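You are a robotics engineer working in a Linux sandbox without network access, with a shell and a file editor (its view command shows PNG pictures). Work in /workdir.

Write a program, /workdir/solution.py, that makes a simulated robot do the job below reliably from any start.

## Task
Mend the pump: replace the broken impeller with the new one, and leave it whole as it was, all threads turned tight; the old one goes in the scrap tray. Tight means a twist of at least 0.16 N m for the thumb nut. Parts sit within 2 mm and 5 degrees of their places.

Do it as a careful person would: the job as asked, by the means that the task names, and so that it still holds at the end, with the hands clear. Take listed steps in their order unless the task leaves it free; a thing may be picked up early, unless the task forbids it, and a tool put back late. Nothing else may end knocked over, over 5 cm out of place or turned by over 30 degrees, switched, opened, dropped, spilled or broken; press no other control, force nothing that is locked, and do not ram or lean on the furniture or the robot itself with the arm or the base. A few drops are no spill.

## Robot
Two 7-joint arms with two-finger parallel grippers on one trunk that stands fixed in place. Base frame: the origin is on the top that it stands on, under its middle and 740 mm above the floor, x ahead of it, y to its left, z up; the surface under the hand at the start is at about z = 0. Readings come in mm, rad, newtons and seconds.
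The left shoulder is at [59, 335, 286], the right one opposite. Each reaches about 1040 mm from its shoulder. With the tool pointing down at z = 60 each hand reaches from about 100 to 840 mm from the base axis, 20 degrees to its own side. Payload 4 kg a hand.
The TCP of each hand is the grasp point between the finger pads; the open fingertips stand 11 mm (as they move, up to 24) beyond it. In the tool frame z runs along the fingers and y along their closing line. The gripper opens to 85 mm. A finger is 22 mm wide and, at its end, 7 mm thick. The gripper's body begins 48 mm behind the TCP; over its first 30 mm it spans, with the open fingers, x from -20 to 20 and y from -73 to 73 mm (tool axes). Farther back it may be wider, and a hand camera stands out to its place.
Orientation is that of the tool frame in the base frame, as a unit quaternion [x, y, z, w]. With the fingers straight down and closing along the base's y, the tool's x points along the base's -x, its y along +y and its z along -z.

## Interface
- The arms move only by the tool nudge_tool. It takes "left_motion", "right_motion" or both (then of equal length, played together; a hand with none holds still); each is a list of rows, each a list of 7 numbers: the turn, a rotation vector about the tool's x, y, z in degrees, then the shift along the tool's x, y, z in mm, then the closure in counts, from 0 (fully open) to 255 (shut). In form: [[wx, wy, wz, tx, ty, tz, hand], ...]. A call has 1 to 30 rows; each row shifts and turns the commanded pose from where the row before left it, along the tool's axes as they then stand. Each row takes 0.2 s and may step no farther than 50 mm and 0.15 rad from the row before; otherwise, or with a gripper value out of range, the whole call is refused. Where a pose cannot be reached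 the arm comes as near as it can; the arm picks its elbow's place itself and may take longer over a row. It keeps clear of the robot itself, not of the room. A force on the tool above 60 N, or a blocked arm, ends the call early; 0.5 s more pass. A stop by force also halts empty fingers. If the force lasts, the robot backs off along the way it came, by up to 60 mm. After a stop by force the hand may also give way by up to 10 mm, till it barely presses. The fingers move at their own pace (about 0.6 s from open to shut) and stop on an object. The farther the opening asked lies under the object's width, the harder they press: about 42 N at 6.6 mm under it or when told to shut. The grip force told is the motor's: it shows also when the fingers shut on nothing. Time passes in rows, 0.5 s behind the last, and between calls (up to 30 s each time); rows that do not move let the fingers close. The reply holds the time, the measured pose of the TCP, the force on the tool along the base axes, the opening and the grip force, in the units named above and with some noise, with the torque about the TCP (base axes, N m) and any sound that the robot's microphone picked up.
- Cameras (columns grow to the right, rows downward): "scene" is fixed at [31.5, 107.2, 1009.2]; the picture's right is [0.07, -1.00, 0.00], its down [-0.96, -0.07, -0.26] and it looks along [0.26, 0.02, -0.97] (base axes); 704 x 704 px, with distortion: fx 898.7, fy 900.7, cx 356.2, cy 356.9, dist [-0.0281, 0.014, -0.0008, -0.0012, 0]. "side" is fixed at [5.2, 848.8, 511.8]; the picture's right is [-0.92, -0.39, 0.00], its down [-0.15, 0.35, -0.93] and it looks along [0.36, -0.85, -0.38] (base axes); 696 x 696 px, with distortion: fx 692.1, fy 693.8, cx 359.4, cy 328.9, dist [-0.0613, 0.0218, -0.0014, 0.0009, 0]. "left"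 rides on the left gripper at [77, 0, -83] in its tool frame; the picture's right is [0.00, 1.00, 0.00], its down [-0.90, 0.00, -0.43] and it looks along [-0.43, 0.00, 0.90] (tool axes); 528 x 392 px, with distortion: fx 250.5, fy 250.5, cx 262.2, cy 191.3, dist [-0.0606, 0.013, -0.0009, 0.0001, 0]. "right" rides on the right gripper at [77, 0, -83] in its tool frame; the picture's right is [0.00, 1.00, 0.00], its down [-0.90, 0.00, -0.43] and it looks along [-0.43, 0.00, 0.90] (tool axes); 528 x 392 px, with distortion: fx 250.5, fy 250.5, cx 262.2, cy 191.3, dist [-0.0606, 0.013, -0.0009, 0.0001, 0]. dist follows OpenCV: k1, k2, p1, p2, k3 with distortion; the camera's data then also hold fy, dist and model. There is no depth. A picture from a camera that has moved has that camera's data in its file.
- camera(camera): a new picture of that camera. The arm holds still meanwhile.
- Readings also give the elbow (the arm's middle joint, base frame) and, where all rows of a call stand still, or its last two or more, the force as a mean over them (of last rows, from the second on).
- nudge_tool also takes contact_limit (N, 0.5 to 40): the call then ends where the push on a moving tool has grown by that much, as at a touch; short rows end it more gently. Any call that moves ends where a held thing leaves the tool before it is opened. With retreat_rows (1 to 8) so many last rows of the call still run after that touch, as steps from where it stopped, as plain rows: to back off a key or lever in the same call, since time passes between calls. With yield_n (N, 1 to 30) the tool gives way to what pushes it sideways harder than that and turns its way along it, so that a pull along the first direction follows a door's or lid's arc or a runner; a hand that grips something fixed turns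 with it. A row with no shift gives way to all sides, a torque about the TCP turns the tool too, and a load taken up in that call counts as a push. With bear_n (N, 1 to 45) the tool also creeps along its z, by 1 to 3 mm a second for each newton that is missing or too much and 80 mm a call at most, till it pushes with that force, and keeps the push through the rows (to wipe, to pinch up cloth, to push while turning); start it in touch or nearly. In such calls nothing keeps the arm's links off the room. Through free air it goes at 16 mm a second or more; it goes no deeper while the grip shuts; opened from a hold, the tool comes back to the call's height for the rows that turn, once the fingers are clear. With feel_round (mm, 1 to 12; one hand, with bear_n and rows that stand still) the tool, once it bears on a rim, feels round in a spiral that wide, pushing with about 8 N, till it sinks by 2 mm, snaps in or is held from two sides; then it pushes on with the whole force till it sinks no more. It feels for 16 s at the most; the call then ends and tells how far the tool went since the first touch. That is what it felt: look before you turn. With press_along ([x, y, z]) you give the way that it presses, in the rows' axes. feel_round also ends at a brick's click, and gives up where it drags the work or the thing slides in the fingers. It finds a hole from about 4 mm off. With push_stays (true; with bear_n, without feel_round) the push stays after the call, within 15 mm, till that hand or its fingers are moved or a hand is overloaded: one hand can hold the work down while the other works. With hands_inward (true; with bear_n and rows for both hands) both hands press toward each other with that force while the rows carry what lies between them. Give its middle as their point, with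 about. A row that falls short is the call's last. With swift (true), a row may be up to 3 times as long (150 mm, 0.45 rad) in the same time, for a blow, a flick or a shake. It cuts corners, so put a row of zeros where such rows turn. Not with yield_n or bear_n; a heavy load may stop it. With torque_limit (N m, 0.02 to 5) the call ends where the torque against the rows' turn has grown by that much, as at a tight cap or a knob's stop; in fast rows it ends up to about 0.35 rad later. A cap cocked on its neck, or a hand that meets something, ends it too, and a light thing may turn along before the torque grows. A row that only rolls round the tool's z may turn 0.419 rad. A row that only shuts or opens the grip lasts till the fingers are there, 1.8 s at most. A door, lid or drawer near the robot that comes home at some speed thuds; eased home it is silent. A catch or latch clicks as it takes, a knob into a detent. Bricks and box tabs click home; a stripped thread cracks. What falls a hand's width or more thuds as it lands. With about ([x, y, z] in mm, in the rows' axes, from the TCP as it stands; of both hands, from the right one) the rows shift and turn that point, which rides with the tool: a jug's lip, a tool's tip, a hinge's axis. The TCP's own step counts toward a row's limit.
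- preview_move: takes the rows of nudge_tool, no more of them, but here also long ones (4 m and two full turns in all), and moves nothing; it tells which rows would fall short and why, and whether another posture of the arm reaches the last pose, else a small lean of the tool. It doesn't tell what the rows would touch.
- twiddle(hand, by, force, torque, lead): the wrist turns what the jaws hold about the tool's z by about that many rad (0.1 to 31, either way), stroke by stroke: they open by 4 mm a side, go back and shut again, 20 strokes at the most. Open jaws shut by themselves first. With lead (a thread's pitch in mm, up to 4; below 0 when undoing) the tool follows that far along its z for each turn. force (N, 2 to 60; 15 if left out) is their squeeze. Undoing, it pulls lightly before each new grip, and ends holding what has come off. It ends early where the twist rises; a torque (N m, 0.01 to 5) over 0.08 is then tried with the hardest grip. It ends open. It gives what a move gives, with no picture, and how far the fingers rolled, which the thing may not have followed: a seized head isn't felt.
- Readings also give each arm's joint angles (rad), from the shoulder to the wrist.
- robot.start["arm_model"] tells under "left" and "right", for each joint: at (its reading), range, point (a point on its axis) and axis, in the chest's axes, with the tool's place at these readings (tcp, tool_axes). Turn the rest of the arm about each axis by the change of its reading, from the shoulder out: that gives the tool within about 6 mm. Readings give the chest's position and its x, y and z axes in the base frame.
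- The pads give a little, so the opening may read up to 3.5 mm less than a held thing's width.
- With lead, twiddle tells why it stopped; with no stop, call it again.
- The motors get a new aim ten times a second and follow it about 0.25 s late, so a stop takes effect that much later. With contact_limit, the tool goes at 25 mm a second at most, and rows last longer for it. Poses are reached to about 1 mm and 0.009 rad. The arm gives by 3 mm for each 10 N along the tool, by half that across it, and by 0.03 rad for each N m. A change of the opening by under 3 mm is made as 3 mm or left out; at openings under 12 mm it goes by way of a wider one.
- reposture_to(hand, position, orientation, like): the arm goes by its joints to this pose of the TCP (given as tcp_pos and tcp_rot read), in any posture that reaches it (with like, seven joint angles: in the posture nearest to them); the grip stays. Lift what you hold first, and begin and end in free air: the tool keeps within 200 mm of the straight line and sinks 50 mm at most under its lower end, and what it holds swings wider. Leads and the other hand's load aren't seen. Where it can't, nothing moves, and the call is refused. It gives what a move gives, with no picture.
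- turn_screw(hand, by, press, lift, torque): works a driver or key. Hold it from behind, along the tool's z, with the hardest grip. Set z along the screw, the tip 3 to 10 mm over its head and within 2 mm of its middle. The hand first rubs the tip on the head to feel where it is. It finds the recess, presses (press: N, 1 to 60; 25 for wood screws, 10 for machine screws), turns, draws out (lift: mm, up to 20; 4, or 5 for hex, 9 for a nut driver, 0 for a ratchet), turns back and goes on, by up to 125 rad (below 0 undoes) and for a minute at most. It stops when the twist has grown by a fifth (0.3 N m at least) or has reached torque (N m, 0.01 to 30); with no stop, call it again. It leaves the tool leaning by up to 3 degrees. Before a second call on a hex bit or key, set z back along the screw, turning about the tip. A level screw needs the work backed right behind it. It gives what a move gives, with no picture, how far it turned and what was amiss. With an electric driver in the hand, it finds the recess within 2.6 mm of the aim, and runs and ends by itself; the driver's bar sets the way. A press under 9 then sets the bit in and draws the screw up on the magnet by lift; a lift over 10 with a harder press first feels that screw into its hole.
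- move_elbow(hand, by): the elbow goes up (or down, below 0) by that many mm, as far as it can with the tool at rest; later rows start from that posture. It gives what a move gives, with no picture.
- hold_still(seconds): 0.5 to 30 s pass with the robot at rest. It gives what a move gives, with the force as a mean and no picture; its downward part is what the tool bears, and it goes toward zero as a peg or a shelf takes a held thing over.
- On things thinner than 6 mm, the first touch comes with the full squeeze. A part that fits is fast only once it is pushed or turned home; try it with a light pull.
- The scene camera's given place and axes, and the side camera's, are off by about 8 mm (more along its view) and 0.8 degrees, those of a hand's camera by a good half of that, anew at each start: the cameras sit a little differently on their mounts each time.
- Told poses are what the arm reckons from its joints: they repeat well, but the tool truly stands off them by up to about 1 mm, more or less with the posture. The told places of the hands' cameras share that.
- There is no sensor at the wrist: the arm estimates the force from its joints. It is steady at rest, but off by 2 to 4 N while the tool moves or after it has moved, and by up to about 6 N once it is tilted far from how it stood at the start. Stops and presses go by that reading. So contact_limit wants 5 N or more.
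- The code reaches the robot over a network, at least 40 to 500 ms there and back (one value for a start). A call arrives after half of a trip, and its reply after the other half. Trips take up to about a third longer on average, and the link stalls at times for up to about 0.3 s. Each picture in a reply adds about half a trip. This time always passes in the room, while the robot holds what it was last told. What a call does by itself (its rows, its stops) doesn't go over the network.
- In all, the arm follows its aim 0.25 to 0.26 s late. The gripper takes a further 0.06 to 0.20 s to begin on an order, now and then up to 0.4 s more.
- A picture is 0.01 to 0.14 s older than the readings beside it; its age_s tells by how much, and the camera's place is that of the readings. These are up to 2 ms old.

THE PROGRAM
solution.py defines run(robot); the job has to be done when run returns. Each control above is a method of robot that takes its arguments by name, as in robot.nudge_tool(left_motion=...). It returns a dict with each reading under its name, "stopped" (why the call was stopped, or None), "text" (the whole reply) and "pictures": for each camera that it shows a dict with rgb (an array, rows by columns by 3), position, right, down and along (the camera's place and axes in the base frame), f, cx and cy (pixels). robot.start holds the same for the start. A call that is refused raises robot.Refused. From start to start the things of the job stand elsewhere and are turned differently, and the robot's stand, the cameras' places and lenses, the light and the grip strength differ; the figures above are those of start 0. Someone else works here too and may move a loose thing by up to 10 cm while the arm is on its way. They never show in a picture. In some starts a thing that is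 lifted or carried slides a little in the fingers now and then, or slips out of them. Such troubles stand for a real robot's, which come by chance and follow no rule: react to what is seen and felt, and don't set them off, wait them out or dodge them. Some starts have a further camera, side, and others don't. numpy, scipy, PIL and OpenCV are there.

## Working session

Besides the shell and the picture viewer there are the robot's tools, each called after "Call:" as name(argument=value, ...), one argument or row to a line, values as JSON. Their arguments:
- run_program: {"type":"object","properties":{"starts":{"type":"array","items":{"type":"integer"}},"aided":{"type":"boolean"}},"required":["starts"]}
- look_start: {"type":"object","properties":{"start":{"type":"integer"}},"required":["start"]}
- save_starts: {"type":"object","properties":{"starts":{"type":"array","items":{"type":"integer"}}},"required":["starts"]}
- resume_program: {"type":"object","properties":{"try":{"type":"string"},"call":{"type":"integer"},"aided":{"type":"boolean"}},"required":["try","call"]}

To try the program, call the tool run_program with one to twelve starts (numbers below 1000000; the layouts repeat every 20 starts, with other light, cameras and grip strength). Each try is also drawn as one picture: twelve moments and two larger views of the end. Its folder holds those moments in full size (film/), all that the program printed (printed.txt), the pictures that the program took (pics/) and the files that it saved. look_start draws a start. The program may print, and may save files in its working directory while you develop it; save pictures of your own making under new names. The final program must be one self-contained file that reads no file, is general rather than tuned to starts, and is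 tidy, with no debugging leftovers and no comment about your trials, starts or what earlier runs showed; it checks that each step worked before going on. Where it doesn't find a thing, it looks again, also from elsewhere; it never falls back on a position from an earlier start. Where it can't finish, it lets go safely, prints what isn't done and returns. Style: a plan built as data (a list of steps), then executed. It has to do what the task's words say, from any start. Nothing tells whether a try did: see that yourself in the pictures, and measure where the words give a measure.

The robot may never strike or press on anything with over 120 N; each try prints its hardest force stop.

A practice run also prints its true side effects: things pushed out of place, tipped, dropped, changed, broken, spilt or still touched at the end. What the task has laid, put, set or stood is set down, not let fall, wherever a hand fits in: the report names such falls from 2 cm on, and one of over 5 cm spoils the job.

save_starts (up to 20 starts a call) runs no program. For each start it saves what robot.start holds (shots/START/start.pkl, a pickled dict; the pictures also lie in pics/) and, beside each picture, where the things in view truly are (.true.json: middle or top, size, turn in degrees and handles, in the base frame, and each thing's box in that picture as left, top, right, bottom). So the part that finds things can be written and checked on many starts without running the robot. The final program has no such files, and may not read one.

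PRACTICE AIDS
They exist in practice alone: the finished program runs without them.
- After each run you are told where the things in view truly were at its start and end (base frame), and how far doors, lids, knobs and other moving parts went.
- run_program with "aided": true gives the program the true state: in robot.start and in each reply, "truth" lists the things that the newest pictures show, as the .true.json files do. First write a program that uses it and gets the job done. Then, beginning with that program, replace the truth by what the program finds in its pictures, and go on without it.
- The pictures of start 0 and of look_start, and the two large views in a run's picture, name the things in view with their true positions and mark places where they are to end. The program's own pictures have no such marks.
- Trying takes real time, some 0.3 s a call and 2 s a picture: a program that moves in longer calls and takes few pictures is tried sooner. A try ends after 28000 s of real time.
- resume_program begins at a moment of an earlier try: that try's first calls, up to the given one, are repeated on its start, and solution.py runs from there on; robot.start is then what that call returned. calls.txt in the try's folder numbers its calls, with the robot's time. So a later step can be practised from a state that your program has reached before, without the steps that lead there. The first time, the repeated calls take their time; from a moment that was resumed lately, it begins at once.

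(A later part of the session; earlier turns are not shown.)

View /workdir/runs/077_start326/film.png

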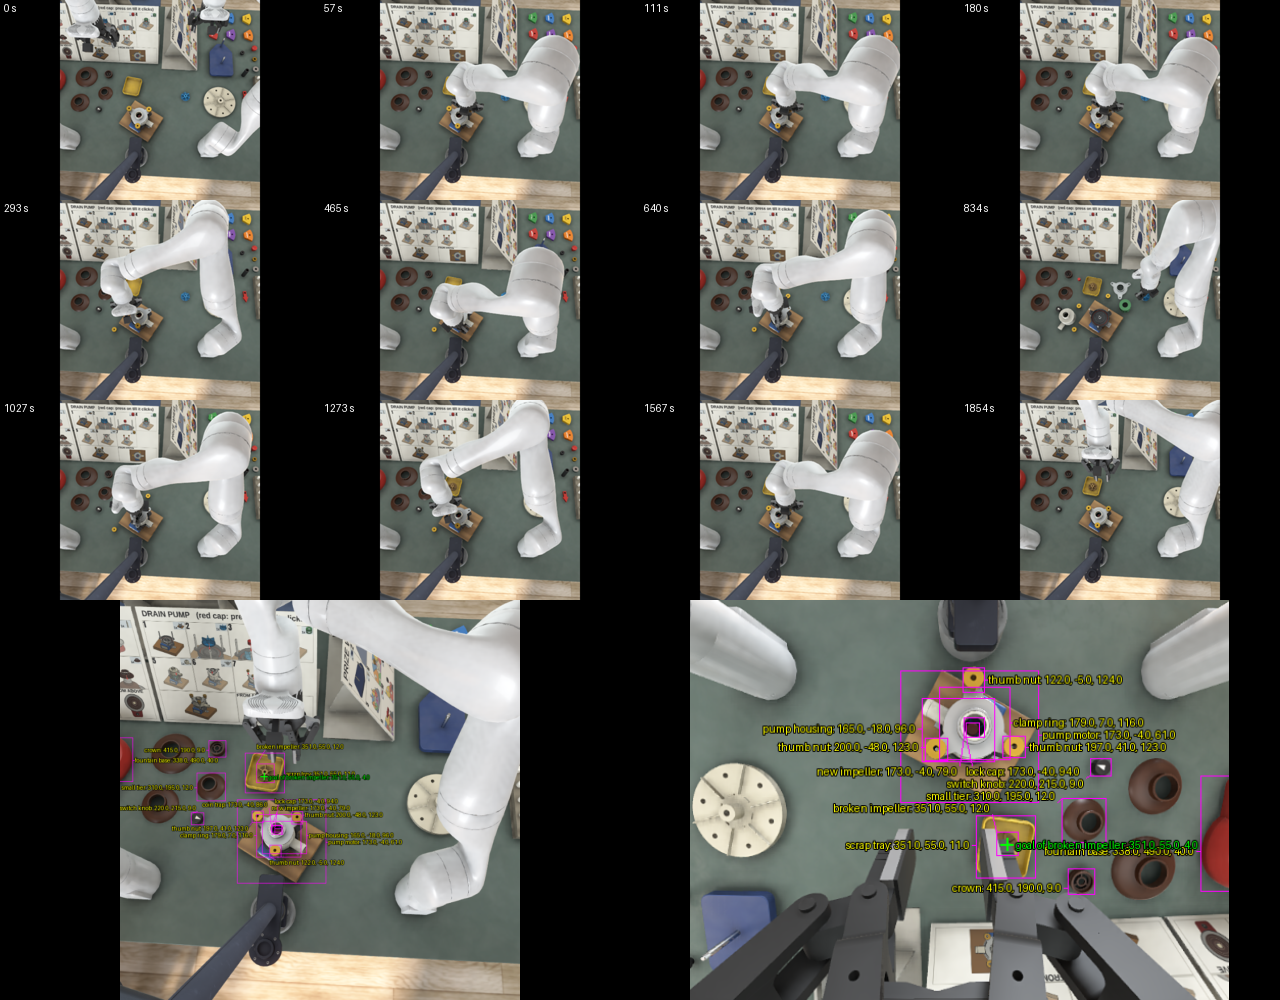

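View /workdir/runs/077_start322/film.png

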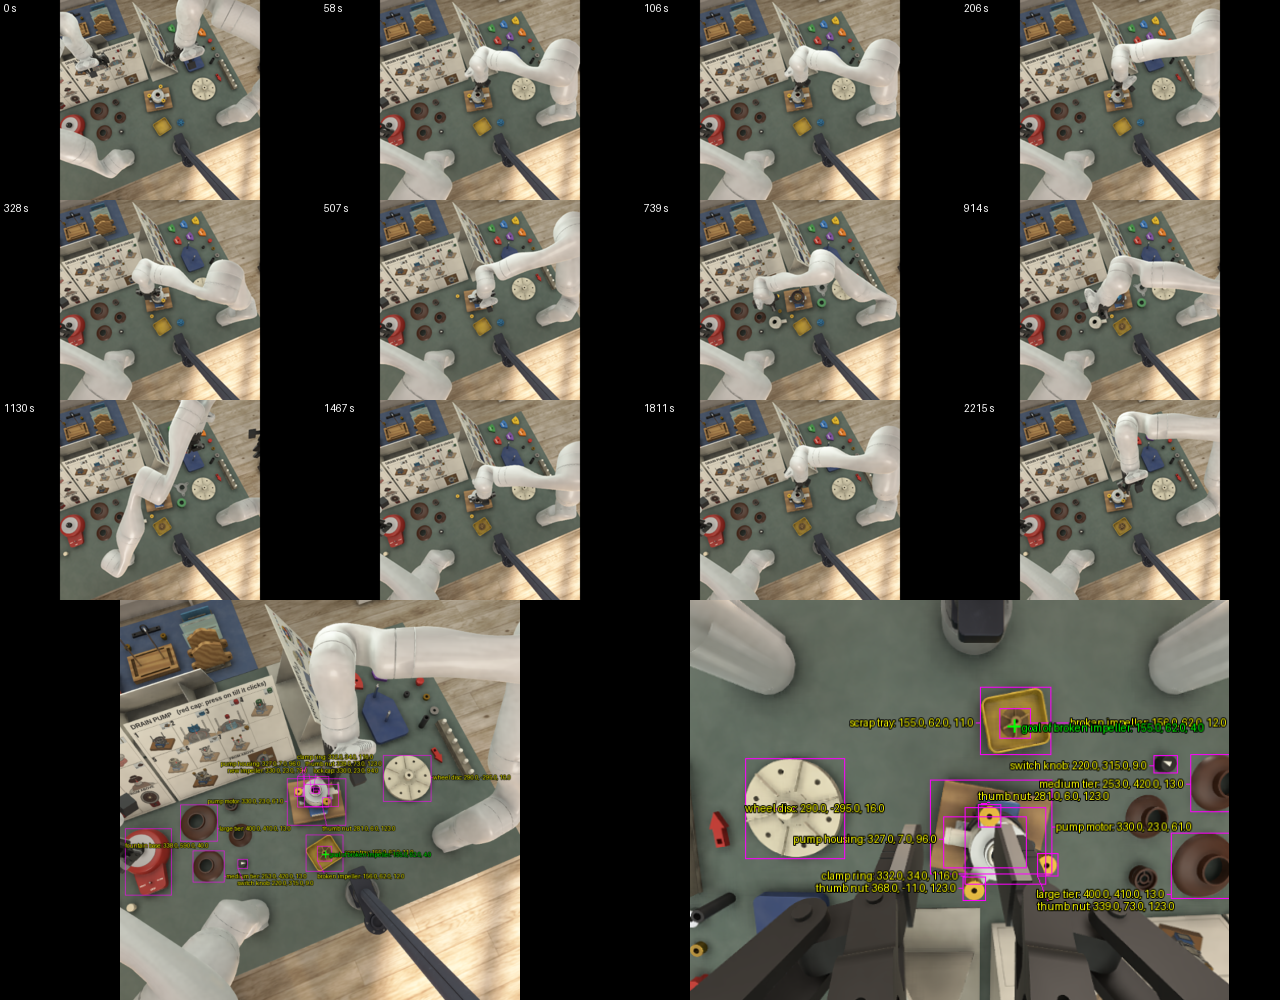

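Call:
run_program(
  starts=[331,332,333,334,335,336,337,338,339,340,341,342],
)

```text
start 331: the program ran to its end; ended at 3104 s after 1155 calls; force stops 0; side effects: none; picture: runs/078_start331/film.png
truly, at the start (base frame, mm): pump motor middle [367.0, -189.0, 61.0], turned -90.0 degrees; new impeller middle [116.0, -210.0, 8.0], turned -139.0 degrees; coin trap middle [367.0, -189.0, 86.0], turned -90.0 degrees; pump housing middle [367.0, -206.0, 97.0], turned -90.0 degrees; clamp ring middle [367.0, -178.0, 116.0], turned -90.0 degrees; lock cap middle [367.0, -189.0, 94.0], turned -90.0 degrees; thumb nut middle [411.0, -215.0, 123.0], turned -90.0 degrees; thumb nut middle [367.0, -138.0, 123.0], turned -90.0 degrees; thumb nut middle [323.0, -215.0, 123.0], turned -90.0 degrees; broken impeller middle [367.0, -189.0, 79.0], turned -90.0 degrees; scrap tray top [146.0, -77.0, 4.0], turned -138.0 degrees; pointer post middle [450.0, -580.0, 30.0], turned 0.0 degrees; wheel stand middle [531.0, -460.0, 50.0], turned 0.0 degrees; pointer nut middle [580.0, -580.0, 10.0], turned 0.0 degrees; pump leaflet middle [589.0, 90.0, 133.0], turned -90.0 degrees; pointer middle [325.0, -580.0, 5.0], turned 6.0 degrees
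truly, at the end (base frame, mm): pump motor middle [339.0, -189.0, 61.0], turned -90.0 degrees; new impeller middle [116.0, -210.0, 8.0], turned -139.0 degrees; coin trap middle [338.0, -190.0, 86.0], turned -90.0 degrees; pump housing middle [339.0, -206.0, 97.0], turned -90.0 degrees; clamp ring middle [339.0, -178.0, 117.0], turned -90.0 degrees; lock cap middle [339.0, -189.0, 94.0], turned -90.0 degrees; thumb nut middle [271.0, -69.0, 11.0], turned 28.0 degrees; thumb nut middle [380.0, -60.0, 11.0], turned 51.0 degrees; thumb nut middle [33.0, -233.0, 12.0], turned 37.0 degrees; broken impeller middle [339.0, -190.0, 79.0], turned -90.0 degrees; scrap tray top [271.0, -3.0, 4.0], turned -168.0 degrees; fountain base middle [338.0, 440.0, 40.0], turned -90.0 degrees; medium tier middle [253.0, 270.0, 13.0], turned -90.0 degrees; prize wheel leaflet middle [675.0, -237.0, 133.0], turned 0.0 degrees; pump leaflet middle [589.0, 90.0, 133.0], turned -90.0 degrees; scrap tray middle [271.0, -3.0, 11.0], turned -168.0 degrees
Could not unscrew thumb nut 3: the fingers are empty
Could not put things right: the thumb nut 3 is not to be seen
Could not put things right: the fingers are empty
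Could not put things right: the fingers are empty
Could not unscrew thumb nut 3: the hand cannot get at the thumb nut 3
Could not put things right: the thumb nut 3 is not to be seen
Could not put things right: the thumb nut 3 is not to be seen
Could not put things right: the thumb nut 3 is not to be seen
Could not unscrew thumb nut 3: the hand cannot get at the thumb nut 3
Could not put things right: the thumb nut 3 is not to be seen
Could not put things right: the thumb nut 3 is not to be seen
Could not put things right: the thumb nut 3 is not to be seen
Could not unscrew thumb nut 3: the hand cannot get at the thumb nut 3
Could not put things right: the thumb nut 3 is not to be seen
Could not put things right: the thumb nut 3 is not to be seen
Could not put things right: the thumb nut 3 is not to be seen
Not done: unscrew thumb nut 3; take off the clamp ring; take off the housing; take off the coin trap; take off the lock cap; put the broken impeller in the scrap tray; put on the new impeller; put on the lock cap; put on the coin trap; put on the housing; put on the clamp ring; screw on thumb nut 3; screw on thumb nut 2; screw on thumb nut 1; tighten thumb nut 1; tighten thumb nut 2; tighten thumb nut 3; tighten thumb nut 1 once more; tighten thumb nut 2 once more; tighten thumb nut 3 once more; slide the pump back to where it stood; see that thumb nut 1 sits in its place; see that thumb nut 2 sits in its place; see that thumb nut 3 sits in its place; see that the broken impeller is in the tray; take the hand away

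start 332: the program ran to its end; ended at 1869 s after 884 calls; force stops 0; side effects: none; picture: runs/078_start332/film.png
truly, at the start (base frame, mm): pump motor middle [364.0, -69.0, 61.0], turned -90.0 degrees; new impeller middle [182.0, -3.0, 8.0], turned 7.0 degrees; coin trap middle [364.0, -69.0, 86.0], turned -90.0 degrees; pump housing middle [364.0, -85.0, 97.0], turned -90.0 degrees; clamp ring middle [364.0, -57.0, 116.0], turned -90.0 degrees; lock cap middle [364.0, -69.0, 94.0], turned -90.0 degrees; thumb nut middle [408.0, -95.0, 123.0], turned -90.0 degrees; thumb nut middle [364.0, -18.0, 123.0], turned -90.0 degrees; thumb nut middle [319.0, -94.0, 123.0], turned -90.0 degrees; broken impeller middle [364.0, -69.0, 79.0], turned -90.0 degrees; scrap tray top [193.0, 115.0, 4.0], turned -107.0 degrees; pump leaflet middle [589.0, 140.0, 133.0], turned -90.0 degrees; crown middle [415.0, 190.0, 9.0], turned -90.0 degrees; small tier middle [310.0, 195.0, 12.0], turned -90.0 degrees; large tier middle [400.0, 310.0, 13.0], turned -90.0 degrees; switch knob middle [220.0, 215.0, 9.0], turned -20.0 degrees
truly, at the end (base frame, mm): pump motor middle [363.0, -69.0, 61.0], turned -91.0 degrees; new impeller middle [363.0, -70.0, 79.0], turned -31.0 degrees; coin trap middle [363.0, -70.0, 86.0], turned -93.0 degrees; pump housing middle [362.0, -86.0, 96.0], turned -92.0 degrees; clamp ring middle [362.0, -58.0, 116.0], turned -91.0 degrees; lock cap middle [363.0, -69.0, 94.0], turned -91.0 degrees; thumb nut middle [406.0, -96.0, 123.0], turned 48.0 degrees; thumb nut middle [364.0, -18.0, 123.0], turned 91.0 degrees; thumb nut middle [318.0, -94.0, 123.0], turned 179.0 degrees; broken impeller middle [194.0, 115.0,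 12.0], turned -165.0 degrees; scrap tray top [193.0, 115.0, 4.0], turned -107.0 degrees; scrap tray middle [193.0, 115.0, 11.0], turned -107.0 degrees; small tier middle [310.0, 195.0, 12.0], turned -90.0 degrees; fountain base middle [337.0, 490.0, 40.0], turned -90.0 degrees; auger middle [230.0, 640.0, 79.0], turned -70.0 degrees; switch knob middle [220.0, 215.0, 9.0], turned -20.0 degrees
The pump is mended.

start 333: the program ran to its end; ended at 2253 s after 994 calls; force stops 0; side effects: none; picture: runs/078_start333/film.png
truly, at the start (base frame, mm): pump motor middle [355.0, 46.0, 61.0], turned -94.0 degrees; new impeller middle [389.0, -127.0, 8.0], turned 38.0 degrees; coin trap middle [355.0, 46.0, 86.0], turned -94.0 degrees; pump housing middle [354.0, 30.0, 97.0], turned -94.0 degrees; clamp ring middle [356.0, 58.0, 116.0], turned -94.0 degrees; lock cap middle [355.0, 46.0, 94.0], turned -94.0 degrees; thumb nut middle [397.0, 18.0, 123.0], turned -94.0 degrees; thumb nut middle [359.0, 97.0, 123.0], turned -94.0 degrees; thumb nut middle [309.0, 24.0, 123.0], turned -94.0 degrees; broken impeller middle [355.0, 46.0, 79.0], turned -94.0 degrees; scrap tray top [145.0, 36.0, 4.0], turned -109.0 degrees; small tier middle [310.0, 195.0, 12.0], turned -90.0 degrees; crown middle [415.0, 190.0, 9.0], turned -90.0 degrees; switch knob middle [220.0, 215.0, 9.0], turned -20.0 degrees; pump leaflet middle [589.0, 140.0, 133.0], turned -90.0 degrees; large tier middle [400.0, 310.0, 13.0], turned -90.0 degrees
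truly, at the end (base frame, mm): pump motor middle [356.0, 46.0, 61.0], turned -95.0 degrees; new impeller middle [356.0, 46.0, 79.0], turned 26.0 degrees; coin trap middle [356.0, 46.0, 86.0], turned -95.0 degrees; pump housing middle [354.0, 29.0, 96.0], turned -95.0 degrees; clamp ring middle [357.0, 57.0, 116.0], turned -95.0 degrees; lock cap middle [356.0, 46.0, 94.0], turned -95.0 degrees; thumb nut middle [397.0, 17.0, 123.0], turned 59.0 degrees; thumb nut middle [360.0, 97.0, 123.0], turned 79.0 degrees; thumb nut middle [309.0, 24.0, 123.0], turned 71.0 degrees; broken impeller middle [147.0, 37.0, 12.0], turned -165.0 degrees; scrap tray top [145.0, 36.0, 4.0], turned -109.0 degrees; scrap tray middle [145.0, 36.0, 11.0], turned -109.0 degrees; small tier middle [310.0, 195.0, 12.0], turned -90.0 degrees; fountain base middle [338.0, 490.0, 40.0], turned -90.0 degrees; auger middle [230.0, 640.0, 79.0], turned -70.0 degrees; switch knob middle [220.0, 215.0, 9.0], turned -20.0 degrees
Could not put on the clamp ring: the clamp ring does not go in
The pump is mended.

start 334: the program ran to its end; ended at 2084 s after 906 calls; force stops 0; side effects: none; picture: runs/078_start334/film.png
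truly, at the start (base frame, mm): pump motor middle [187.0, -25.0, 61.0], turned -89.0 degrees; new impeller middle [388.0, -111.0, 8.0], turned 61.0 degrees; pump housing middle [187.0, -42.0, 97.0], turned -89.0 degrees; clamp ring middle [187.0, -14.0, 116.0], turned -89.0 degrees; lock cap middle [187.0, -25.0, 94.0], turned -89.0 degrees; thumb nut middle [232.0, -50.0, 123.0], turned -89.0 degrees; thumb nut middle [186.0, 25.0, 123.0], turned -89.0 degrees; thumb nut middle [143.0, -52.0, 123.0], turned -89.0 degrees; broken impeller middle [187.0, -25.0, 79.0], turned -89.0 degrees; scrap tray top [352.0, 125.0, 4.0], turned -61.0 degrees; pump leaflet middle [589.0, 190.0, 133.0], turned -90.0 degrees; crown middle [415.0, 240.0, 9.0], turned -90.0 degrees; scrap tray middle [352.0, 125.0, 11.0], turned -61.0 degrees; small tier middle [310.0, 245.0, 12.0], turned -90.0 degrees; wheel disc middle [290.0, -345.0, 16.0], turned 14.0 degrees; large tier middle [400.0, 360.0, 13.0], turned -90.0 degrees
truly, at the end (base frame, mm): pump motor middle [187.0, -23.0, 61.0], turned -89.0 degrees; new impeller middle [187.0, -23.0, 79.0], turned 31.0 degrees; coin trap middle [187.0, -23.0, 86.0], turned -89.0 degrees; pump housing middle [187.0, -39.0, 96.0], turned -89.0 degrees; clamp ring middle [186.0, -11.0, 116.0], turned -89.0 degrees; lock cap middle [187.0, -23.0, 94.0], turned -88.0 degrees; thumb nut middle [231.0, -47.0, 123.0], turned 53.0 degrees; thumb nut middle [186.0, 28.0, 123.0], turned 87.0 degrees; thumb nut middle [143.0, -49.0, 123.0], turned -131.0 degrees; broken impeller middle [353.0, 125.0, 12.0], turned -105.0 degrees; scrap tray top [352.0, 125.0, 4.0], turned -61.0 degrees; scrap tray middle [352.0, 125.0, 11.0], turned -61.0 degrees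; fountain base middle [338.0, 540.0, 40.0], turned -90.0 degrees; medium tier middle [253.0, 370.0, 13.0], turned -90.0 degrees; small tier middle [310.0, 245.0, 12.0], turned -90.0 degrees; auger middle [230.0, 690.0, 79.0], turned -70.0 degrees
Could not unscrew thumb nut 3: the fingers are empty
The pump is mended.

start 335: the program ran to its end; ended at 2391 s after 1055 calls; force stops 0; side effects: none; picture: runs/078_start335/film.png
truly, at the start (base frame, mm): pump motor middle [324.0, -104.0, 61.0], turned -94.0 degrees; new impeller middle [159.0, 8.0, 8.0], turned -111.0 degrees; coin trap middle [324.0, -104.0, 86.0], turned -94.0 degrees; pump housing middle [323.0, -120.0, 97.0], turned -94.0 degrees; clamp ring middle [325.0, -92.0, 116.0], turned -94.0 degrees; lock cap middle [324.0, -104.0, 94.0], turned -94.0 degrees; thumb nut middle [366.0, -132.0, 123.0], turned -94.0 degrees; thumb nut middle [327.0, -53.0, 123.0], turned -94.0 degrees; thumb nut middle [278.0, -126.0, 123.0], turned -94.0 degrees; broken impeller middle [324.0, -104.0, 79.0], turned -94.0 degrees; scrap tray top [189.0, 121.0, 4.0], turned -111.0 degrees; wheel stand middle [531.0, -410.0, 50.0], turned 0.0 degrees; pump leaflet middle [589.0, 140.0, 133.0], turned -90.0 degrees; prize wheel leaflet middle [675.0, -187.0, 133.0], turned 0.0 degrees; wheel disc middle [290.0, -395.0, 16.0], turned 14.0 degrees; pointer post middle [450.0, -530.0, 30.0], turned 0.0 degrees
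truly, at the end (base frame, mm): pump motor middle [322.0, -103.0, 61.0], turned -97.0 degrees; new impeller middle [322.0, -103.0, 79.0], turned -96.0 degrees; coin trap middle [322.0, -103.0, 86.0], turned -97.0 degrees; pump housing middle [319.0, -119.0, 96.0], turned -98.0 degrees; clamp ring middle [323.0, -91.0, 116.0], turned -97.0 degrees; lock cap middle [322.0, -103.0, 94.0], turned -97.0 degrees; thumb nut middle [362.0, -134.0, 123.0], turned 54.0 degrees; thumb nut middle [328.0, -52.0, 123.0], turned 69.0 degrees; thumb nut middle [275.0, -123.0, 123.0], turned 86.0 degrees; broken impeller middle [189.0, 122.0, 12.0], turned -165.0 degrees; scrap tray top [189.0, 121.0, 4.0], turned -111.0 degrees; scrap tray middle [189.0, 121.0, 11.0], turned -111.0 degrees; small tier middle [310.0, 195.0, 12.0], turned -90.0 degrees; fountain base middle [338.0, 490.0, 40.0], turned -90.0 degrees; auger middle [230.0, 640.0, 79.0], turned -70.0 degrees; switch knob middle [220.0, 215.0, 9.0], turned -20.0 degrees
Could not take off the clamp ring: something is under the clamp ring
Could not take off the housing: the fingers are empty
Could not put on the clamp ring: the clamp ring does not go in
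The pump is mended.

start 336: the program ran to its end; ended at 1779 s after 811 calls; force stops 0; side effects: none; picture: runs/078_start336/film.png
truly, at the start (base frame, mm): pump motor middle [309.0, -59.0, 61.0], turned -84.0 degrees; new impeller middle [316.0, -232.0, 8.0], turned -31.0 degrees; coin trap middle [309.0, -59.0, 86.0], turned -84.0 degrees; pump housing middle [311.0, -75.0, 97.0], turned -84.0 degrees; clamp ring middle [308.0, -47.0, 116.0], turned -84.0 degrees; lock cap middle [309.0, -59.0, 94.0], turned -84.0 degrees; thumb nut middle [356.0, -80.0, 123.0], turned -84.0 degrees; thumb nut middle [304.0, -8.0, 123.0], turned -84.0 degrees; thumb nut middle [268.0, -88.0, 123.0], turned -84.0 degrees; broken impeller middle [309.0, -59.0, 79.0], turned -84.0 degrees; scrap tray top [147.0, 62.0, 4.0], turned -75.0 degrees; wheel stand middle [531.0, -410.0, 50.0], turned 0.0 degrees; prize wheel leaflet middle [675.0, -187.0, 133.0], turned 0.0 degrees; pump leaflet middle [589.0, 140.0, 133.0], turned -90.0 degrees; crown middle [415.0, 190.0, 9.0], turned -90.0 degrees; small tier middle [310.0, 195.0, 12.0], turned -90.0 degrees
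truly, at the end (base frame, mm): pump motor middle [309.0, -58.0, 61.0], turned -84.0 degrees; new impeller middle [309.0, -58.0, 79.0], turned -25.0 degrees; coin trap middle [309.0, -59.0, 86.0], turned -84.0 degrees; pump housing middle [311.0, -74.0, 96.0], turned -84.0 degrees; clamp ring middle [308.0, -46.0, 116.0], turned -85.0 degrees; lock cap middle [309.0, -58.0, 94.0], turned -84.0 degrees; thumb nut middle [355.0, -79.0, 123.0], turned 60.0 degrees; thumb nut middle [304.0, -7.0, 123.0], turned 90.0 degrees; thumb nut middle [267.0, -88.0, 123.0], turned 86.0 degrees; broken impeller middle [145.0, 62.0, 12.0], turned -135.0 degrees; scrap tray top [147.0, 62.0, 4.0], turned -75.0 degrees; scrap tray middle [147.0, 62.0, 11.0], turned -75.0 degrees; small tier middle [310.0, 195.0, 12.0], turned -90.0 degrees; fountain base middle [338.0, 490.0, 40.0], turned -90.0 degrees; switch knob middle [220.0, 215.0, 9.0], turned -20.0 degrees; crown middle [415.0, 190.0, 9.0], turned -90.0 degrees
The pump is mended.

start 337: the program ran to its end; ended at 1654 s after 819 calls; force stops 0; side effects: none; picture: runs/078_start337/film.png
truly, at the start (base frame, mm): pump motor middle [241.0, 4.0, 61.0], turned -72.0 degrees; new impeller middle [396.0, 156.0, 8.0], turned -25.0 degrees; coin trap middle [241.0, 4.0, 86.0], turned -72.0 degrees; pump housing middle [246.0, -11.0, 97.0], turned -72.0 degrees; clamp ring middle [237.0, 15.0, 116.0], turned -72.0 degrees; lock cap middle [241.0, 4.0, 94.0], turned -72.0 degrees; thumb nut middle [291.0, -6.0, 123.0], turned -72.0 degrees; thumb nut middle [225.0, 53.0, 123.0], turned -72.0 degrees; thumb nut middle [207.0, -34.0, 123.0], turned -72.0 degrees; broken impeller middle [241.0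, 4.0, 79.0], turned -72.0 degrees; scrap tray top [182.0, 184.0, 4.0], turned -57.0 degrees; pump leaflet middle [589.0, 240.0, 133.0], turned -90.0 degrees; crown middle [415.0, 290.0, 9.0], turned -90.0 degrees; large tier middle [400.0, 410.0, 13.0], turned -90.0 degrees; small tier middle [310.0, 295.0, 12.0], turned -90.0 degrees; switch knob middle [220.0, 315.0, 9.0], turned -20.0 degrees
truly, at the end (base frame, mm): pump motor middle [242.0, 3.0, 61.0], turned -72.0 degrees; new impeller middle [242.0, 2.0, 79.0], turned -12.0 degrees; pump housing middle [246.0, -13.0, 96.0], turned -72.0 degrees; clamp ring middle [238.0, 13.0, 116.0], turned -72.0 degrees; lock cap middle [242.0, 3.0, 94.0], turned -72.0 degrees; thumb nut middle [292.0, -8.0, 123.0], turned 74.0 degrees; thumb nut middle [226.0, 51.0, 123.0], turned 77.0 degrees; thumb nut middle [208.0, -35.0, 123.0], turned 108.0 degrees; broken impeller middle [182.0, 184.0, 12.0], turned -90.0 degrees; scrap tray top [182.0, 184.0, 4.0], turned -57.0 degrees; scrap tray middle [182.0, 184.0, 11.0], turned -57.0 degrees; medium tier middle [253.0, 420.0, 13.0], turned -90.0 degrees; wheel disc middle [290.0, -295.0, 16.0], turned 14.0 degrees; large tier middle [400.0, 410.0, 13.0], turned -90.0 degrees; switch knob middle [220.0, 315.0, 9.0], turned -20.0 degrees; fountain base middle [337.0, 590.0, 40.0], turned -90.0 degrees
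The pump is mended.

start 338: the program ran to its end; ended at 1907 s after 827 calls; force stops 0; side effects: none; picture: runs/078_start338/film.png
truly, at the start (base frame, mm): pump motor middle [227.0, -100.0, 61.0], turned -63.0 degrees; new impeller middle [391.0, 120.0, 8.0], turned -86.0 degrees; coin trap middle [227.0, -100.0, 86.0], turned -63.0 degrees; pump housing middle [235.0, -115.0, 97.0], turned -63.0 degrees; clamp ring middle [222.0, -90.0, 116.0], turned -63.0 degrees; lock cap middle [227.0, -100.0, 94.0], turned -63.0 degrees; thumb nut middle [278.0, -103.0, 123.0], turned -63.0 degrees; thumb nut middle [204.0, -55.0, 123.0], turned -63.0 degrees; thumb nut middle [199.0, -143.0, 123.0], turned -63.0 degrees; broken impeller middle [227.0, -100.0, 79.0], turned -63.0 degrees; scrap tray top [262.0, 91.0, 4.0], turned -86.0 degrees; pump leaflet middle [589.0, 140.0, 133.0], turned -90.0 degrees; prize wheel leaflet middle [675.0, -186.0, 133.0], turned 0.0 degrees; crown middle [415.0, 190.0, 9.0], turned -90.0 degrees; small tier middle [310.0, 195.0, 12.0], turned -90.0 degrees; scrap tray middle [262.0, 91.0, 11.0], turned -86.0 degrees
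truly, at the end (base frame, mm): pump motor middle [227.0, -100.0, 61.0], turned -63.0 degrees; new impeller middle [227.0, -100.0, 79.0], turned -63.0 degrees; pump housing middle [234.0, -114.0, 96.0], turned -63.0 degrees; clamp ring middle [222.0, -89.0, 116.0], turned -64.0 degrees; lock cap middle [227.0, -100.0, 94.0], turned -58.0 degrees; thumb nut middle [278.0, -102.0, 123.0], turned 113.0 degrees; thumb nut middle [204.0, -54.0, 123.0], turned 104.0 degrees; thumb nut middle [199.0, -142.0, 123.0], turned 103.0 degrees; broken impeller middle [263.0, 91.0, 12.0], turned -105.0 degrees; scrap tray top [262.0, 91.0, 4.0], turned -86.0 degrees; scrap tray middle [262.0, 91.0, 11.0], turned -86.0 degrees; small tier middle [310.0, 195.0, 12.0], turned -90.0 degrees; fountain base middle [337.0, 490.0, 40.0], turned -90.0 degrees; switch knob middle [220.0, 215.0, 9.0], turned -20.0 degrees; crown middle [415.0, 190.0, 9.0], turned -90.0 degrees; medium tier middle [253.0, 320.0, 13.0], turned -90.0 degrees
Could not screw on thumb nut 3: thumb nut 3 has not run down
The pump is mended.

start 339: the program ran to its end; ended at 1730 s after 850 calls; force stops 0; side effects: none; picture: runs/078_start339/film.png
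truly, at the start (base frame, mm): pump motor middle [238.0, -91.0, 61.0], turned -87.0 degrees; new impeller middle [388.0, -56.0, 8.0], turned 111.0 degrees; pump housing middle [239.0, -107.0, 97.0], turned -87.0 degrees; clamp ring middle [237.0, -79.0, 116.0], turned -87.0 degrees; lock cap middle [238.0, -91.0, 94.0], turned -87.0 degrees; thumb nut middle [283.0, -114.0, 123.0], turned -87.0 degrees; thumb nut middle [235.0, -40.0, 123.0], turned -87.0 degrees; thumb nut middle [195.0, -119.0, 123.0], turned -87.0 degrees; broken impeller middle [238.0, -91.0, 79.0], turned -87.0 degrees; scrap tray top [257.0, 62.0, 4.0], turned -96.0 degrees; wheel stand middle [531.0, -410.0, 50.0], turned 0.0 degrees; wheel disc middle [290.0, -395.0, 16.0], turned 14.0 degrees; pointer post middle [450.0, -530.0, 30.0], turned 0.0 degrees; pointer middle [325.0, -530.0, 5.0], turned 6.0 degrees; pump leaflet middle [589.0, 140.0, 133.0], turned -90.0 degrees; pointer nut middle [580.0, -530.0, 10.0], turned 0.0 degrees
truly, at the end (base frame, mm): pump motor middle [239.0, -90.0, 61.0], turned -87.0 degrees; new impeller middle [238.0, -90.0, 79.0], turned 91.0 degrees; pump housing middle [239.0, -106.0, 96.0], turned -86.0 degrees; clamp ring middle [238.0, -78.0, 116.0], turned -87.0 degrees; lock cap middle [239.0, -90.0, 94.0], turned -61.0 degrees; thumb nut middle [284.0, -113.0, 123.0], turned 72.0 degrees; thumb nut middle [236.0, -39.0, 123.0], turned 72.0 degrees; thumb nut middle [196.0, -118.0, 123.0], turned 78.0 degrees; broken impeller middle [257.0, 63.0, 12.0], turned -105.0 degrees; scrap tray top [257.0, 62.0, 4.0], turned -96.0 degrees; scrap tray middle [257.0, 62.0, 11.0], turned -96.0 degrees; small tier middle [310.0, 195.0, 12.0], turned -90.0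 degrees; fountain base middle [338.0, 490.0, 40.0], turned -90.0 degrees; switch knob middle [220.0, 215.0, 9.0], turned -20.0 degrees; crown middle [415.0, 190.0, 9.0], turned -90.0 degrees; medium tier middle [253.0, 320.0, 13.0], turned -90.0 degrees
Could not put on the clamp ring: the fingers are empty
The pump is mended.

start 340: the program ran to its end; ended at 2030 s after 842 calls; force stops 0; side effects: none; picture: runs/078_start340/film.png
truly, at the start (base frame, mm): pump motor middle [275.0, 33.0, 61.0], turned -75.0 degrees; new impeller middle [408.0, -134.0, 8.0], turned -175.0 degrees; coin trap middle [275.0, 33.0, 86.0], turned -75.0 degrees; pump housing middle [279.0, 17.0, 97.0], turned -75.0 degrees; clamp ring middle [272.0, 44.0, 116.0], turned -75.0 degrees; lock cap middle [275.0, 33.0, 94.0], turned -75.0 degrees; thumb nut middle [324.0, 20.0, 123.0], turned -75.0 degrees; thumb nut middle [262.0, 83.0, 123.0], turned -75.0 degrees; thumb nut middle [239.0, -3.0, 123.0], turned -75.0 degrees; broken impeller middle [275.0, 33.0, 79.0], turned -75.0 degrees; scrap tray top [285.0, 196.0, 4.0], turned -89.0 degrees; pump leaflet middle [589.0, 240.0, 133.0], turned -90.0 degrees; prize wheel leaflet middle [675.0, -87.0, 133.0], turned 0.0 degrees; crown middle [415.0, 290.0, 9.0], turned -90.0 degrees; small tier middle [310.0, 295.0, 12.0], turned -90.0 degrees; scrap tray middle [285.0, 196.0, 11.0], turned -89.0 degrees
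truly, at the end (base frame, mm): pump motor middle [276.0, 34.0, 61.0], turned -75.0 degrees; new impeller middle [277.0, 34.0, 79.0], turned -136.0 degrees; coin trap middle [277.0, 34.0, 86.0], turned -76.0 degrees; pump housing middle [281.0, 18.0, 96.0], turned -75.0 degrees; clamp ring middle [274.0, 45.0, 116.0], turned -75.0 degrees; lock cap middle [276.0, 34.0, 94.0], turned -76.0 degrees; thumb nut middle [326.0, 21.0, 123.0], turned 67.0 degrees; thumb nut middle [264.0, 83.0, 123.0], turned 99.0 degrees; thumb nut middle [240.0, -2.0, 123.0], turned 96.0 degrees; broken impeller middle [286.0, 196.0, 12.0], turned -105.0 degrees; scrap tray top [286.0, 196.0, 4.0], turned -89.0 degrees; scrap tray middle [286.0, 196.0, 11.0], turned -89.0 degrees; medium tier middle [253.0, 420.0, 13.0], turned -90.0 degrees; wheel disc middle [290.0, -295.0, 16.0], turned 14.0 degrees; large tier middle [400.0, 410.0, 13.0], turned -90.0 degrees; switch knob middle [220.0, 315.0, 9.0], turned -20.0 degrees
The pump is mended.

start 341: the program ran to its end; ended at 1921 s after 843 calls; force stops 0; side effects: none; picture: runs/078_start341/film.png
truly, at the start (base frame, mm): pump motor middle [321.0, -49.0, 61.0], turned -98.0 degrees; new impeller middle [123.0, -39.0, 8.0], turned 101.0 degrees; coin trap middle [320.0, -49.0, 86.0], turned -98.0 degrees; pump housing middle [318.0, -65.0, 97.0], turned -98.0 degrees; clamp ring middle [322.0, -38.0, 116.0], turned -98.0 degrees; lock cap middle [321.0, -49.0, 94.0], turned -98.0 degrees; thumb nut middle [361.0, -81.0, 123.0], turned -98.0 degrees; thumb nut middle [328.0, 1.0, 123.0], turned -98.0 degrees; thumb nut middle [273.0, -68.0, 123.0], turned -98.0 degrees; broken impeller middle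 [320.0, -49.0, 79.0], turned -98.0 degrees; scrap tray top [112.0, 148.0, 4.0], turned -101.0 degrees; pump leaflet middle [589.0, 240.0, 133.0], turned -90.0 degrees; crown middle [415.0, 290.0, 9.0], turned -90.0 degrees; small tier middle [310.0, 295.0, 12.0], turned -90.0 degrees; large tier middle [400.0, 410.0, 13.0], turned -90.0 degrees; switch knob middle [220.0, 315.0, 9.0], turned -20.0 degrees
truly, at the end (base frame, mm): pump motor middle [321.0, -49.0, 61.0], turned -99.0 degrees; new impeller middle [321.0, -49.0, 79.0], turned 144.0 degrees; coin trap middle [320.0, -49.0, 86.0], turned -99.0 degrees; pump housing middle [318.0, -65.0, 96.0], turned -99.0 degrees; clamp ring middle [323.0, -38.0, 116.0], turned -98.0 degrees; lock cap middle [321.0, -49.0, 94.0], turned -98.0 degrees; thumb nut middle [361.0, -81.0, 123.0], turned 57.0 degrees; thumb nut middle [329.0, 1.0, 123.0], turned 76.0 degrees; thumb nut middle [273.0, -67.0, 123.0], turned 74.0 degrees; broken impeller middle [111.0, 149.0, 12.0], turned -105.0 degrees; scrap tray top [112.0, 148.0, 4.0], turned -101.0 degrees; scrap tray middle [112.0, 148.0, 11.0], turned -101.0 degrees; medium tier middle [253.0, 420.0, 13.0], turned -90.0 degrees; wheel disc middle [290.0, -295.0, 16.0], turned 14.0 degrees; fountain base middle [338.0, 590.0, 40.0], turned -90.0 degrees; large tier middle [400.0, 410.0, 13.0], turned -90.0 degrees
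The pump is mended.

start 342: the program ran to its end; ended at 1921 s after 887 calls; force stops 0; side effects: none; picture: runs/078_start342/film.png
truly, at the start (base frame, mm): pump motor middle [330.0, 22.0, 61.0], turned -101.0 degrees; new impeller middle [136.0, -58.0, 8.0], turned 5.0 degrees; coin trap middle [330.0, 22.0, 86.0], turned -101.0 degrees; pump housing middle [327.0, 6.0, 97.0], turned -101.0 degrees; clamp ring middle [332.0, 34.0, 116.0], turned -101.0 degrees; lock cap middle [330.0, 22.0, 94.0], turned -101.0 degrees; thumb nut middle [369.0, -11.0, 123.0], turned -101.0 degrees; thumb nut middle [340.0, 73.0, 123.0], turned -101.0 degrees; thumb nut middle [282.0, 6.0, 123.0], turned -101.0 degrees; broken impeller middle [330.0, 22.0, 79.0], turned -101.0 degrees; scrap tray top [155.0, 62.0, 4.0], turned 11.0 degrees; pump leaflet middle [589.0, 240.0, 133.0], turned -90.0 degrees; crown middle [415.0, 290.0, 9.0], turned -90.0 degrees; small tier middle [310.0, 295.0, 12.0], turned -90.0 degrees; large tier middle [400.0, 410.0, 13.0], turned -90.0 degrees; switch knob middle [220.0, 315.0, 9.0], turned -20.0 degrees
truly, at the end (base frame, mm): pump motor middle [331.0, 23.0, 61.0], turned -100.0 degrees; new impeller middle [331.0, 23.0, 79.0], turned 19.0 degrees; coin trap middle [331.0, 23.0, 86.0], turned -101.0 degrees; pump housing middle [328.0, 6.0, 96.0], turned -100.0 degrees; clamp ring middle [333.0, 34.0, 116.0], turned -100.0 degrees; lock cap middle [331.0, 23.0, 94.0], turned -101.0 degrees; thumb nut middle [370.0, -10.0, 123.0], turned 26.0 degrees; thumb nut middle [340.0, 73.0, 123.0], turned 63.0 degrees; thumb nut middle [283.0, 6.0, 123.0], turned 70.0 degrees; broken impeller middle [156.0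, 62.0, 12.0], turned -160.0 degrees; scrap tray top [155.0, 62.0, 4.0], turned 11.0 degrees; scrap tray middle [155.0, 62.0, 11.0], turned 11.0 degrees; medium tier middle [253.0, 420.0, 13.0], turned -90.0 degrees; wheel disc middle [290.0, -295.0, 16.0], turned 14.0 degrees; fountain base middle [338.0, 590.0, 40.0], turned -90.0 degrees; large tier middle [400.0, 410.0, 13.0], turned -90.0 degrees
Could not put the broken impeller in the scrap tray: the fingers are empty
The pump is mended.
```

```bash
cd /workdir; ls runs/078_start331 runs/078_start331/film; ls runs/078_start331/pics | grep png | tr '\n' ' ' | cut -c1-2500; cat mont.py; grep -n -E "reposture" runs/078_start331/calls.txt | head -30
```

```text
runs/078_start331:
calls.txt
film
film.png
pics
printed.txt
solution.py

runs/078_start331/film:
00_0s.png
01_86s.png
02_147s.png
03_299s.png
04_468s.png
05_816s.png
06_1010s.png
07_1383s.png
08_1717s.png
09_2358s.png
10_2758s.png
11_3104s.png
000_left.png 000_right.png 000_scene.png 000_side.png 008_right.png 011_right.png 013_right.png 016_right.png 018_right.png 021_right.png 023_right.png 029_right.png 032_right.png 040_right.png 050_right.png 053_right.png 097_right.png 1004_right.png 1006_right.png 1008_right.png 1011_right.png 1013_right.png 1015_right.png 1017_right.png 1019_right.png 1022_right.png 1024_right.png 1026_right.png 1028_right.png 1030_right.png 1034_right.png 1036_right.png 1038_right.png 1041_right.png 1043_right.png 1045_right.png 1047_right.png 1050_right.png 1052_right.png 1054_right.png 1056_right.png 1059_right.png 1061_right.png 1063_right.png 1065_right.png 1067_right.png 1069_right.png 1071_right.png 1073_right.png 1076_right.png 1078_right.png 1080_right.png 1085_right.png 1087_right.png 1089_right.png 1091_right.png 1093_right.png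 1095_right.png 1097_right.png 1099_right.png 1102_right.png 1104_right.png 1106_right.png 1108_right.png 1111_right.png 1115_right.png 1117_right.png 1119_right.png 1122_right.png 1124_right.png 1126_right.png 1128_right.png 1131_right.png 1133_right.png 1135_right.png 1137_right.png 1139_right.png 1141_right.png 1143_right.png 1145_right.png 1147_right.png 1149_right.png 1151_right.png 1153_right.png 1158_right.png 1161_right.png 1163_right.png 1165_right.png 1167_right.png 1169_right.png 1171_right.png 1173_right.png 1176_right.png 1178_right.png 1180_right.png 1182_right.png 1184_right.png 1188_right.png 1190_right.png 1192_right.png 1195_right.png 1197_right.png 1199_right.png 1201_right.png 1204_right.png 1206_right.png 1208_right.png 1210_right.png 1212_right.png 1214_right.png 1217_right.png 1219_right.png 1221_right.png 1223_right.png 1225_right.png 1227_right.png 137_right.png 158_right.png 160_right.png 163_right.png 167_right.png 171_right.png 174_right.png 177_right.png 213_right.png 235_right.png 237_right.png 240_right.png 244_right.png 248_right.png 250_right.png 253_right.png 288_right.png 313_right.png 315_right.png 322_right.png 324_right.png 326_right.png 329_right.png 331_right.png 333_right.png 335_right.png 337_right.png 339_right.png 341_right.png 343_right.png 345_right.png 349_right.png 351_right.png 353_right.png 355_right.png 357_right.png 359_right.png 361_right.png 366_right.png 368_right.png 370_right.png 372_right.png 374_right.png 376_right.png 378_right.png 382_right.png 385_right.png 387_right.png 389_right.png 391_right.png 393_right.png 395_right.png 397_right.png 399_right.png 401_right.png 403_right
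import sys,cv2,numpy as np
def mont(ims,cols,out,scale=1.0,labels=None):
    ims=[cv2.imread(i) if isinstance(i,str) else i for i in ims]
    ims=[cv2.resize(i,None,fx=scale,fy=scale,interpolation=cv2.INTER_AREA if scale<1 else cv2.INTER_CUBIC) for i in ims]
    h=max(i.shape[0] for i in ims); w=max(i.shape[1] for i in ims)
    rows=(len(ims)+cols-1)//cols
    M=np.zeros((rows*h,cols*w,3),np.uint8)
    for k,i in enumerate(ims):
        i=i.copy()
        if labels: cv2.putText(i,str(labels[k]),(4,16),cv2.FONT_HERSHEY_SIMPLEX,0.55,(0,255,255),2)
        M[k//cols*h:k//cols*h+i.shape[0],k%cols*w:k%cols*w+i.shape[1]]=i
    cv2.imwrite(out,M)
if __name__=='__main__':
    out=sys.argv[1]; cols=int(sys.argv[2]); sc=float(sys.argv[3]); f=sys.argv[4:]
    mont(f,cols,out,sc,[x.split('/')[-1][:-4] for x in f])
4:4 21.2 s reposture_to
274:274 663.3 s reposture_to
315:315 764.0 s reposture_to
331:331 803.8 s reposture_to
358:358 869.5 s reposture_to
396:396 954.4 s reposture_to
418:418 1009.8 s reposture_to
479:479 1150.3 s reposture_to
508:508 1234.0 s reposture_to
551:551 1362.0 s reposture_to
580:580 1445.1 s reposture_to
630:630 1582.3 s reposture_to
659:659 1665.5 s reposture_to
702:702 1793.5 s reposture_to
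731:731 1877.5 s reposture_to
781:781 2015.2 s reposture_to
817:817 2120.1 s reposture_to
860:860 2248.5 s reposture_to
889:889 2332.3 s reposture_to
932:932 2460.6 s reposture_to
961:961 2544.2 s reposture_to
1011:1011 2681.8 s reposture_to
1040:1040 2765.3 s reposture_to
1083:1083 2892.7 s reposture_to
1112:1112 2976.5 s reposture_to
1155:1155 3104.0 s reposture_to
```

View /workdir/runs/078_start331/film.png

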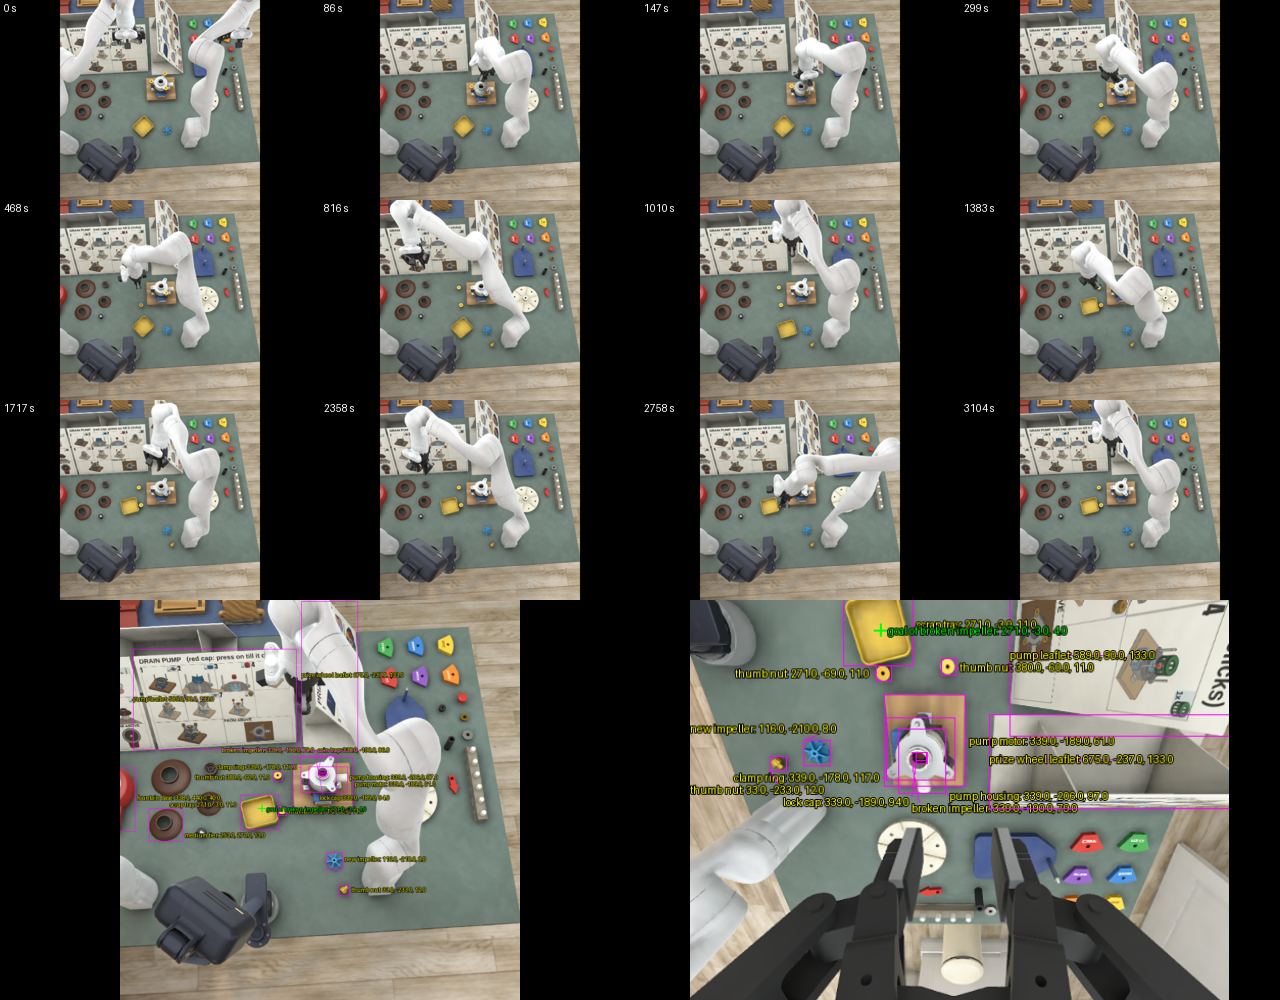

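```bash
cd /workdir; f=$(ls runs/078_start331/pics/*_right.png | awk -F/ '{n=$NF+0; if(n>=395 && n<=560) print n, $0}' | sort -n | cut -d' ' -f2); echo $f | wc -w; python mont.py v/a.png 9 0.33 $(echo $f | tr ' ' '\n' | head -72); sed -n '396,420p;476,482p' runs/078_start331/calls.txt | tr '\n' ';'
```

```text
53
396 954.4 s reposture_to;397 959.0 s nudge_tool;398 959.1 s camera;399 962.6 s nudge_tool;400 962.8 s camera;401 965.5 s nudge_tool;402 965.6 s camera;403 969.2 s nudge_tool;404 976.5 s nudge_tool;405 977.3 s nudge_tool;406 984.0 s nudge_tool;407 987.1 s nudge_tool;408 987.9 s nudge_tool;409 988.8 s nudge_tool;410 989.7 s nudge_tool;411 990.5 s nudge_tool;412 994.4 s nudge_tool;413 995.7 s nudge_tool;414 997.0 s nudge_tool;415 998.2 s nudge_tool;416 1002.5 s nudge_tool;417 1005.2 s nudge_tool;418 1009.8 s reposture_to;419 1014.4 s nudge_tool;420 1014.5 s camera;476 1140.0 s nudge_tool;477 1143.7 s nudge_tool;478 1146.5 s nudge_tool;479 1150.3 s reposture_to;480 1155.5 s nudge_tool;481 1155.7 s camera;482 1161.2 s nudge_tool;
```

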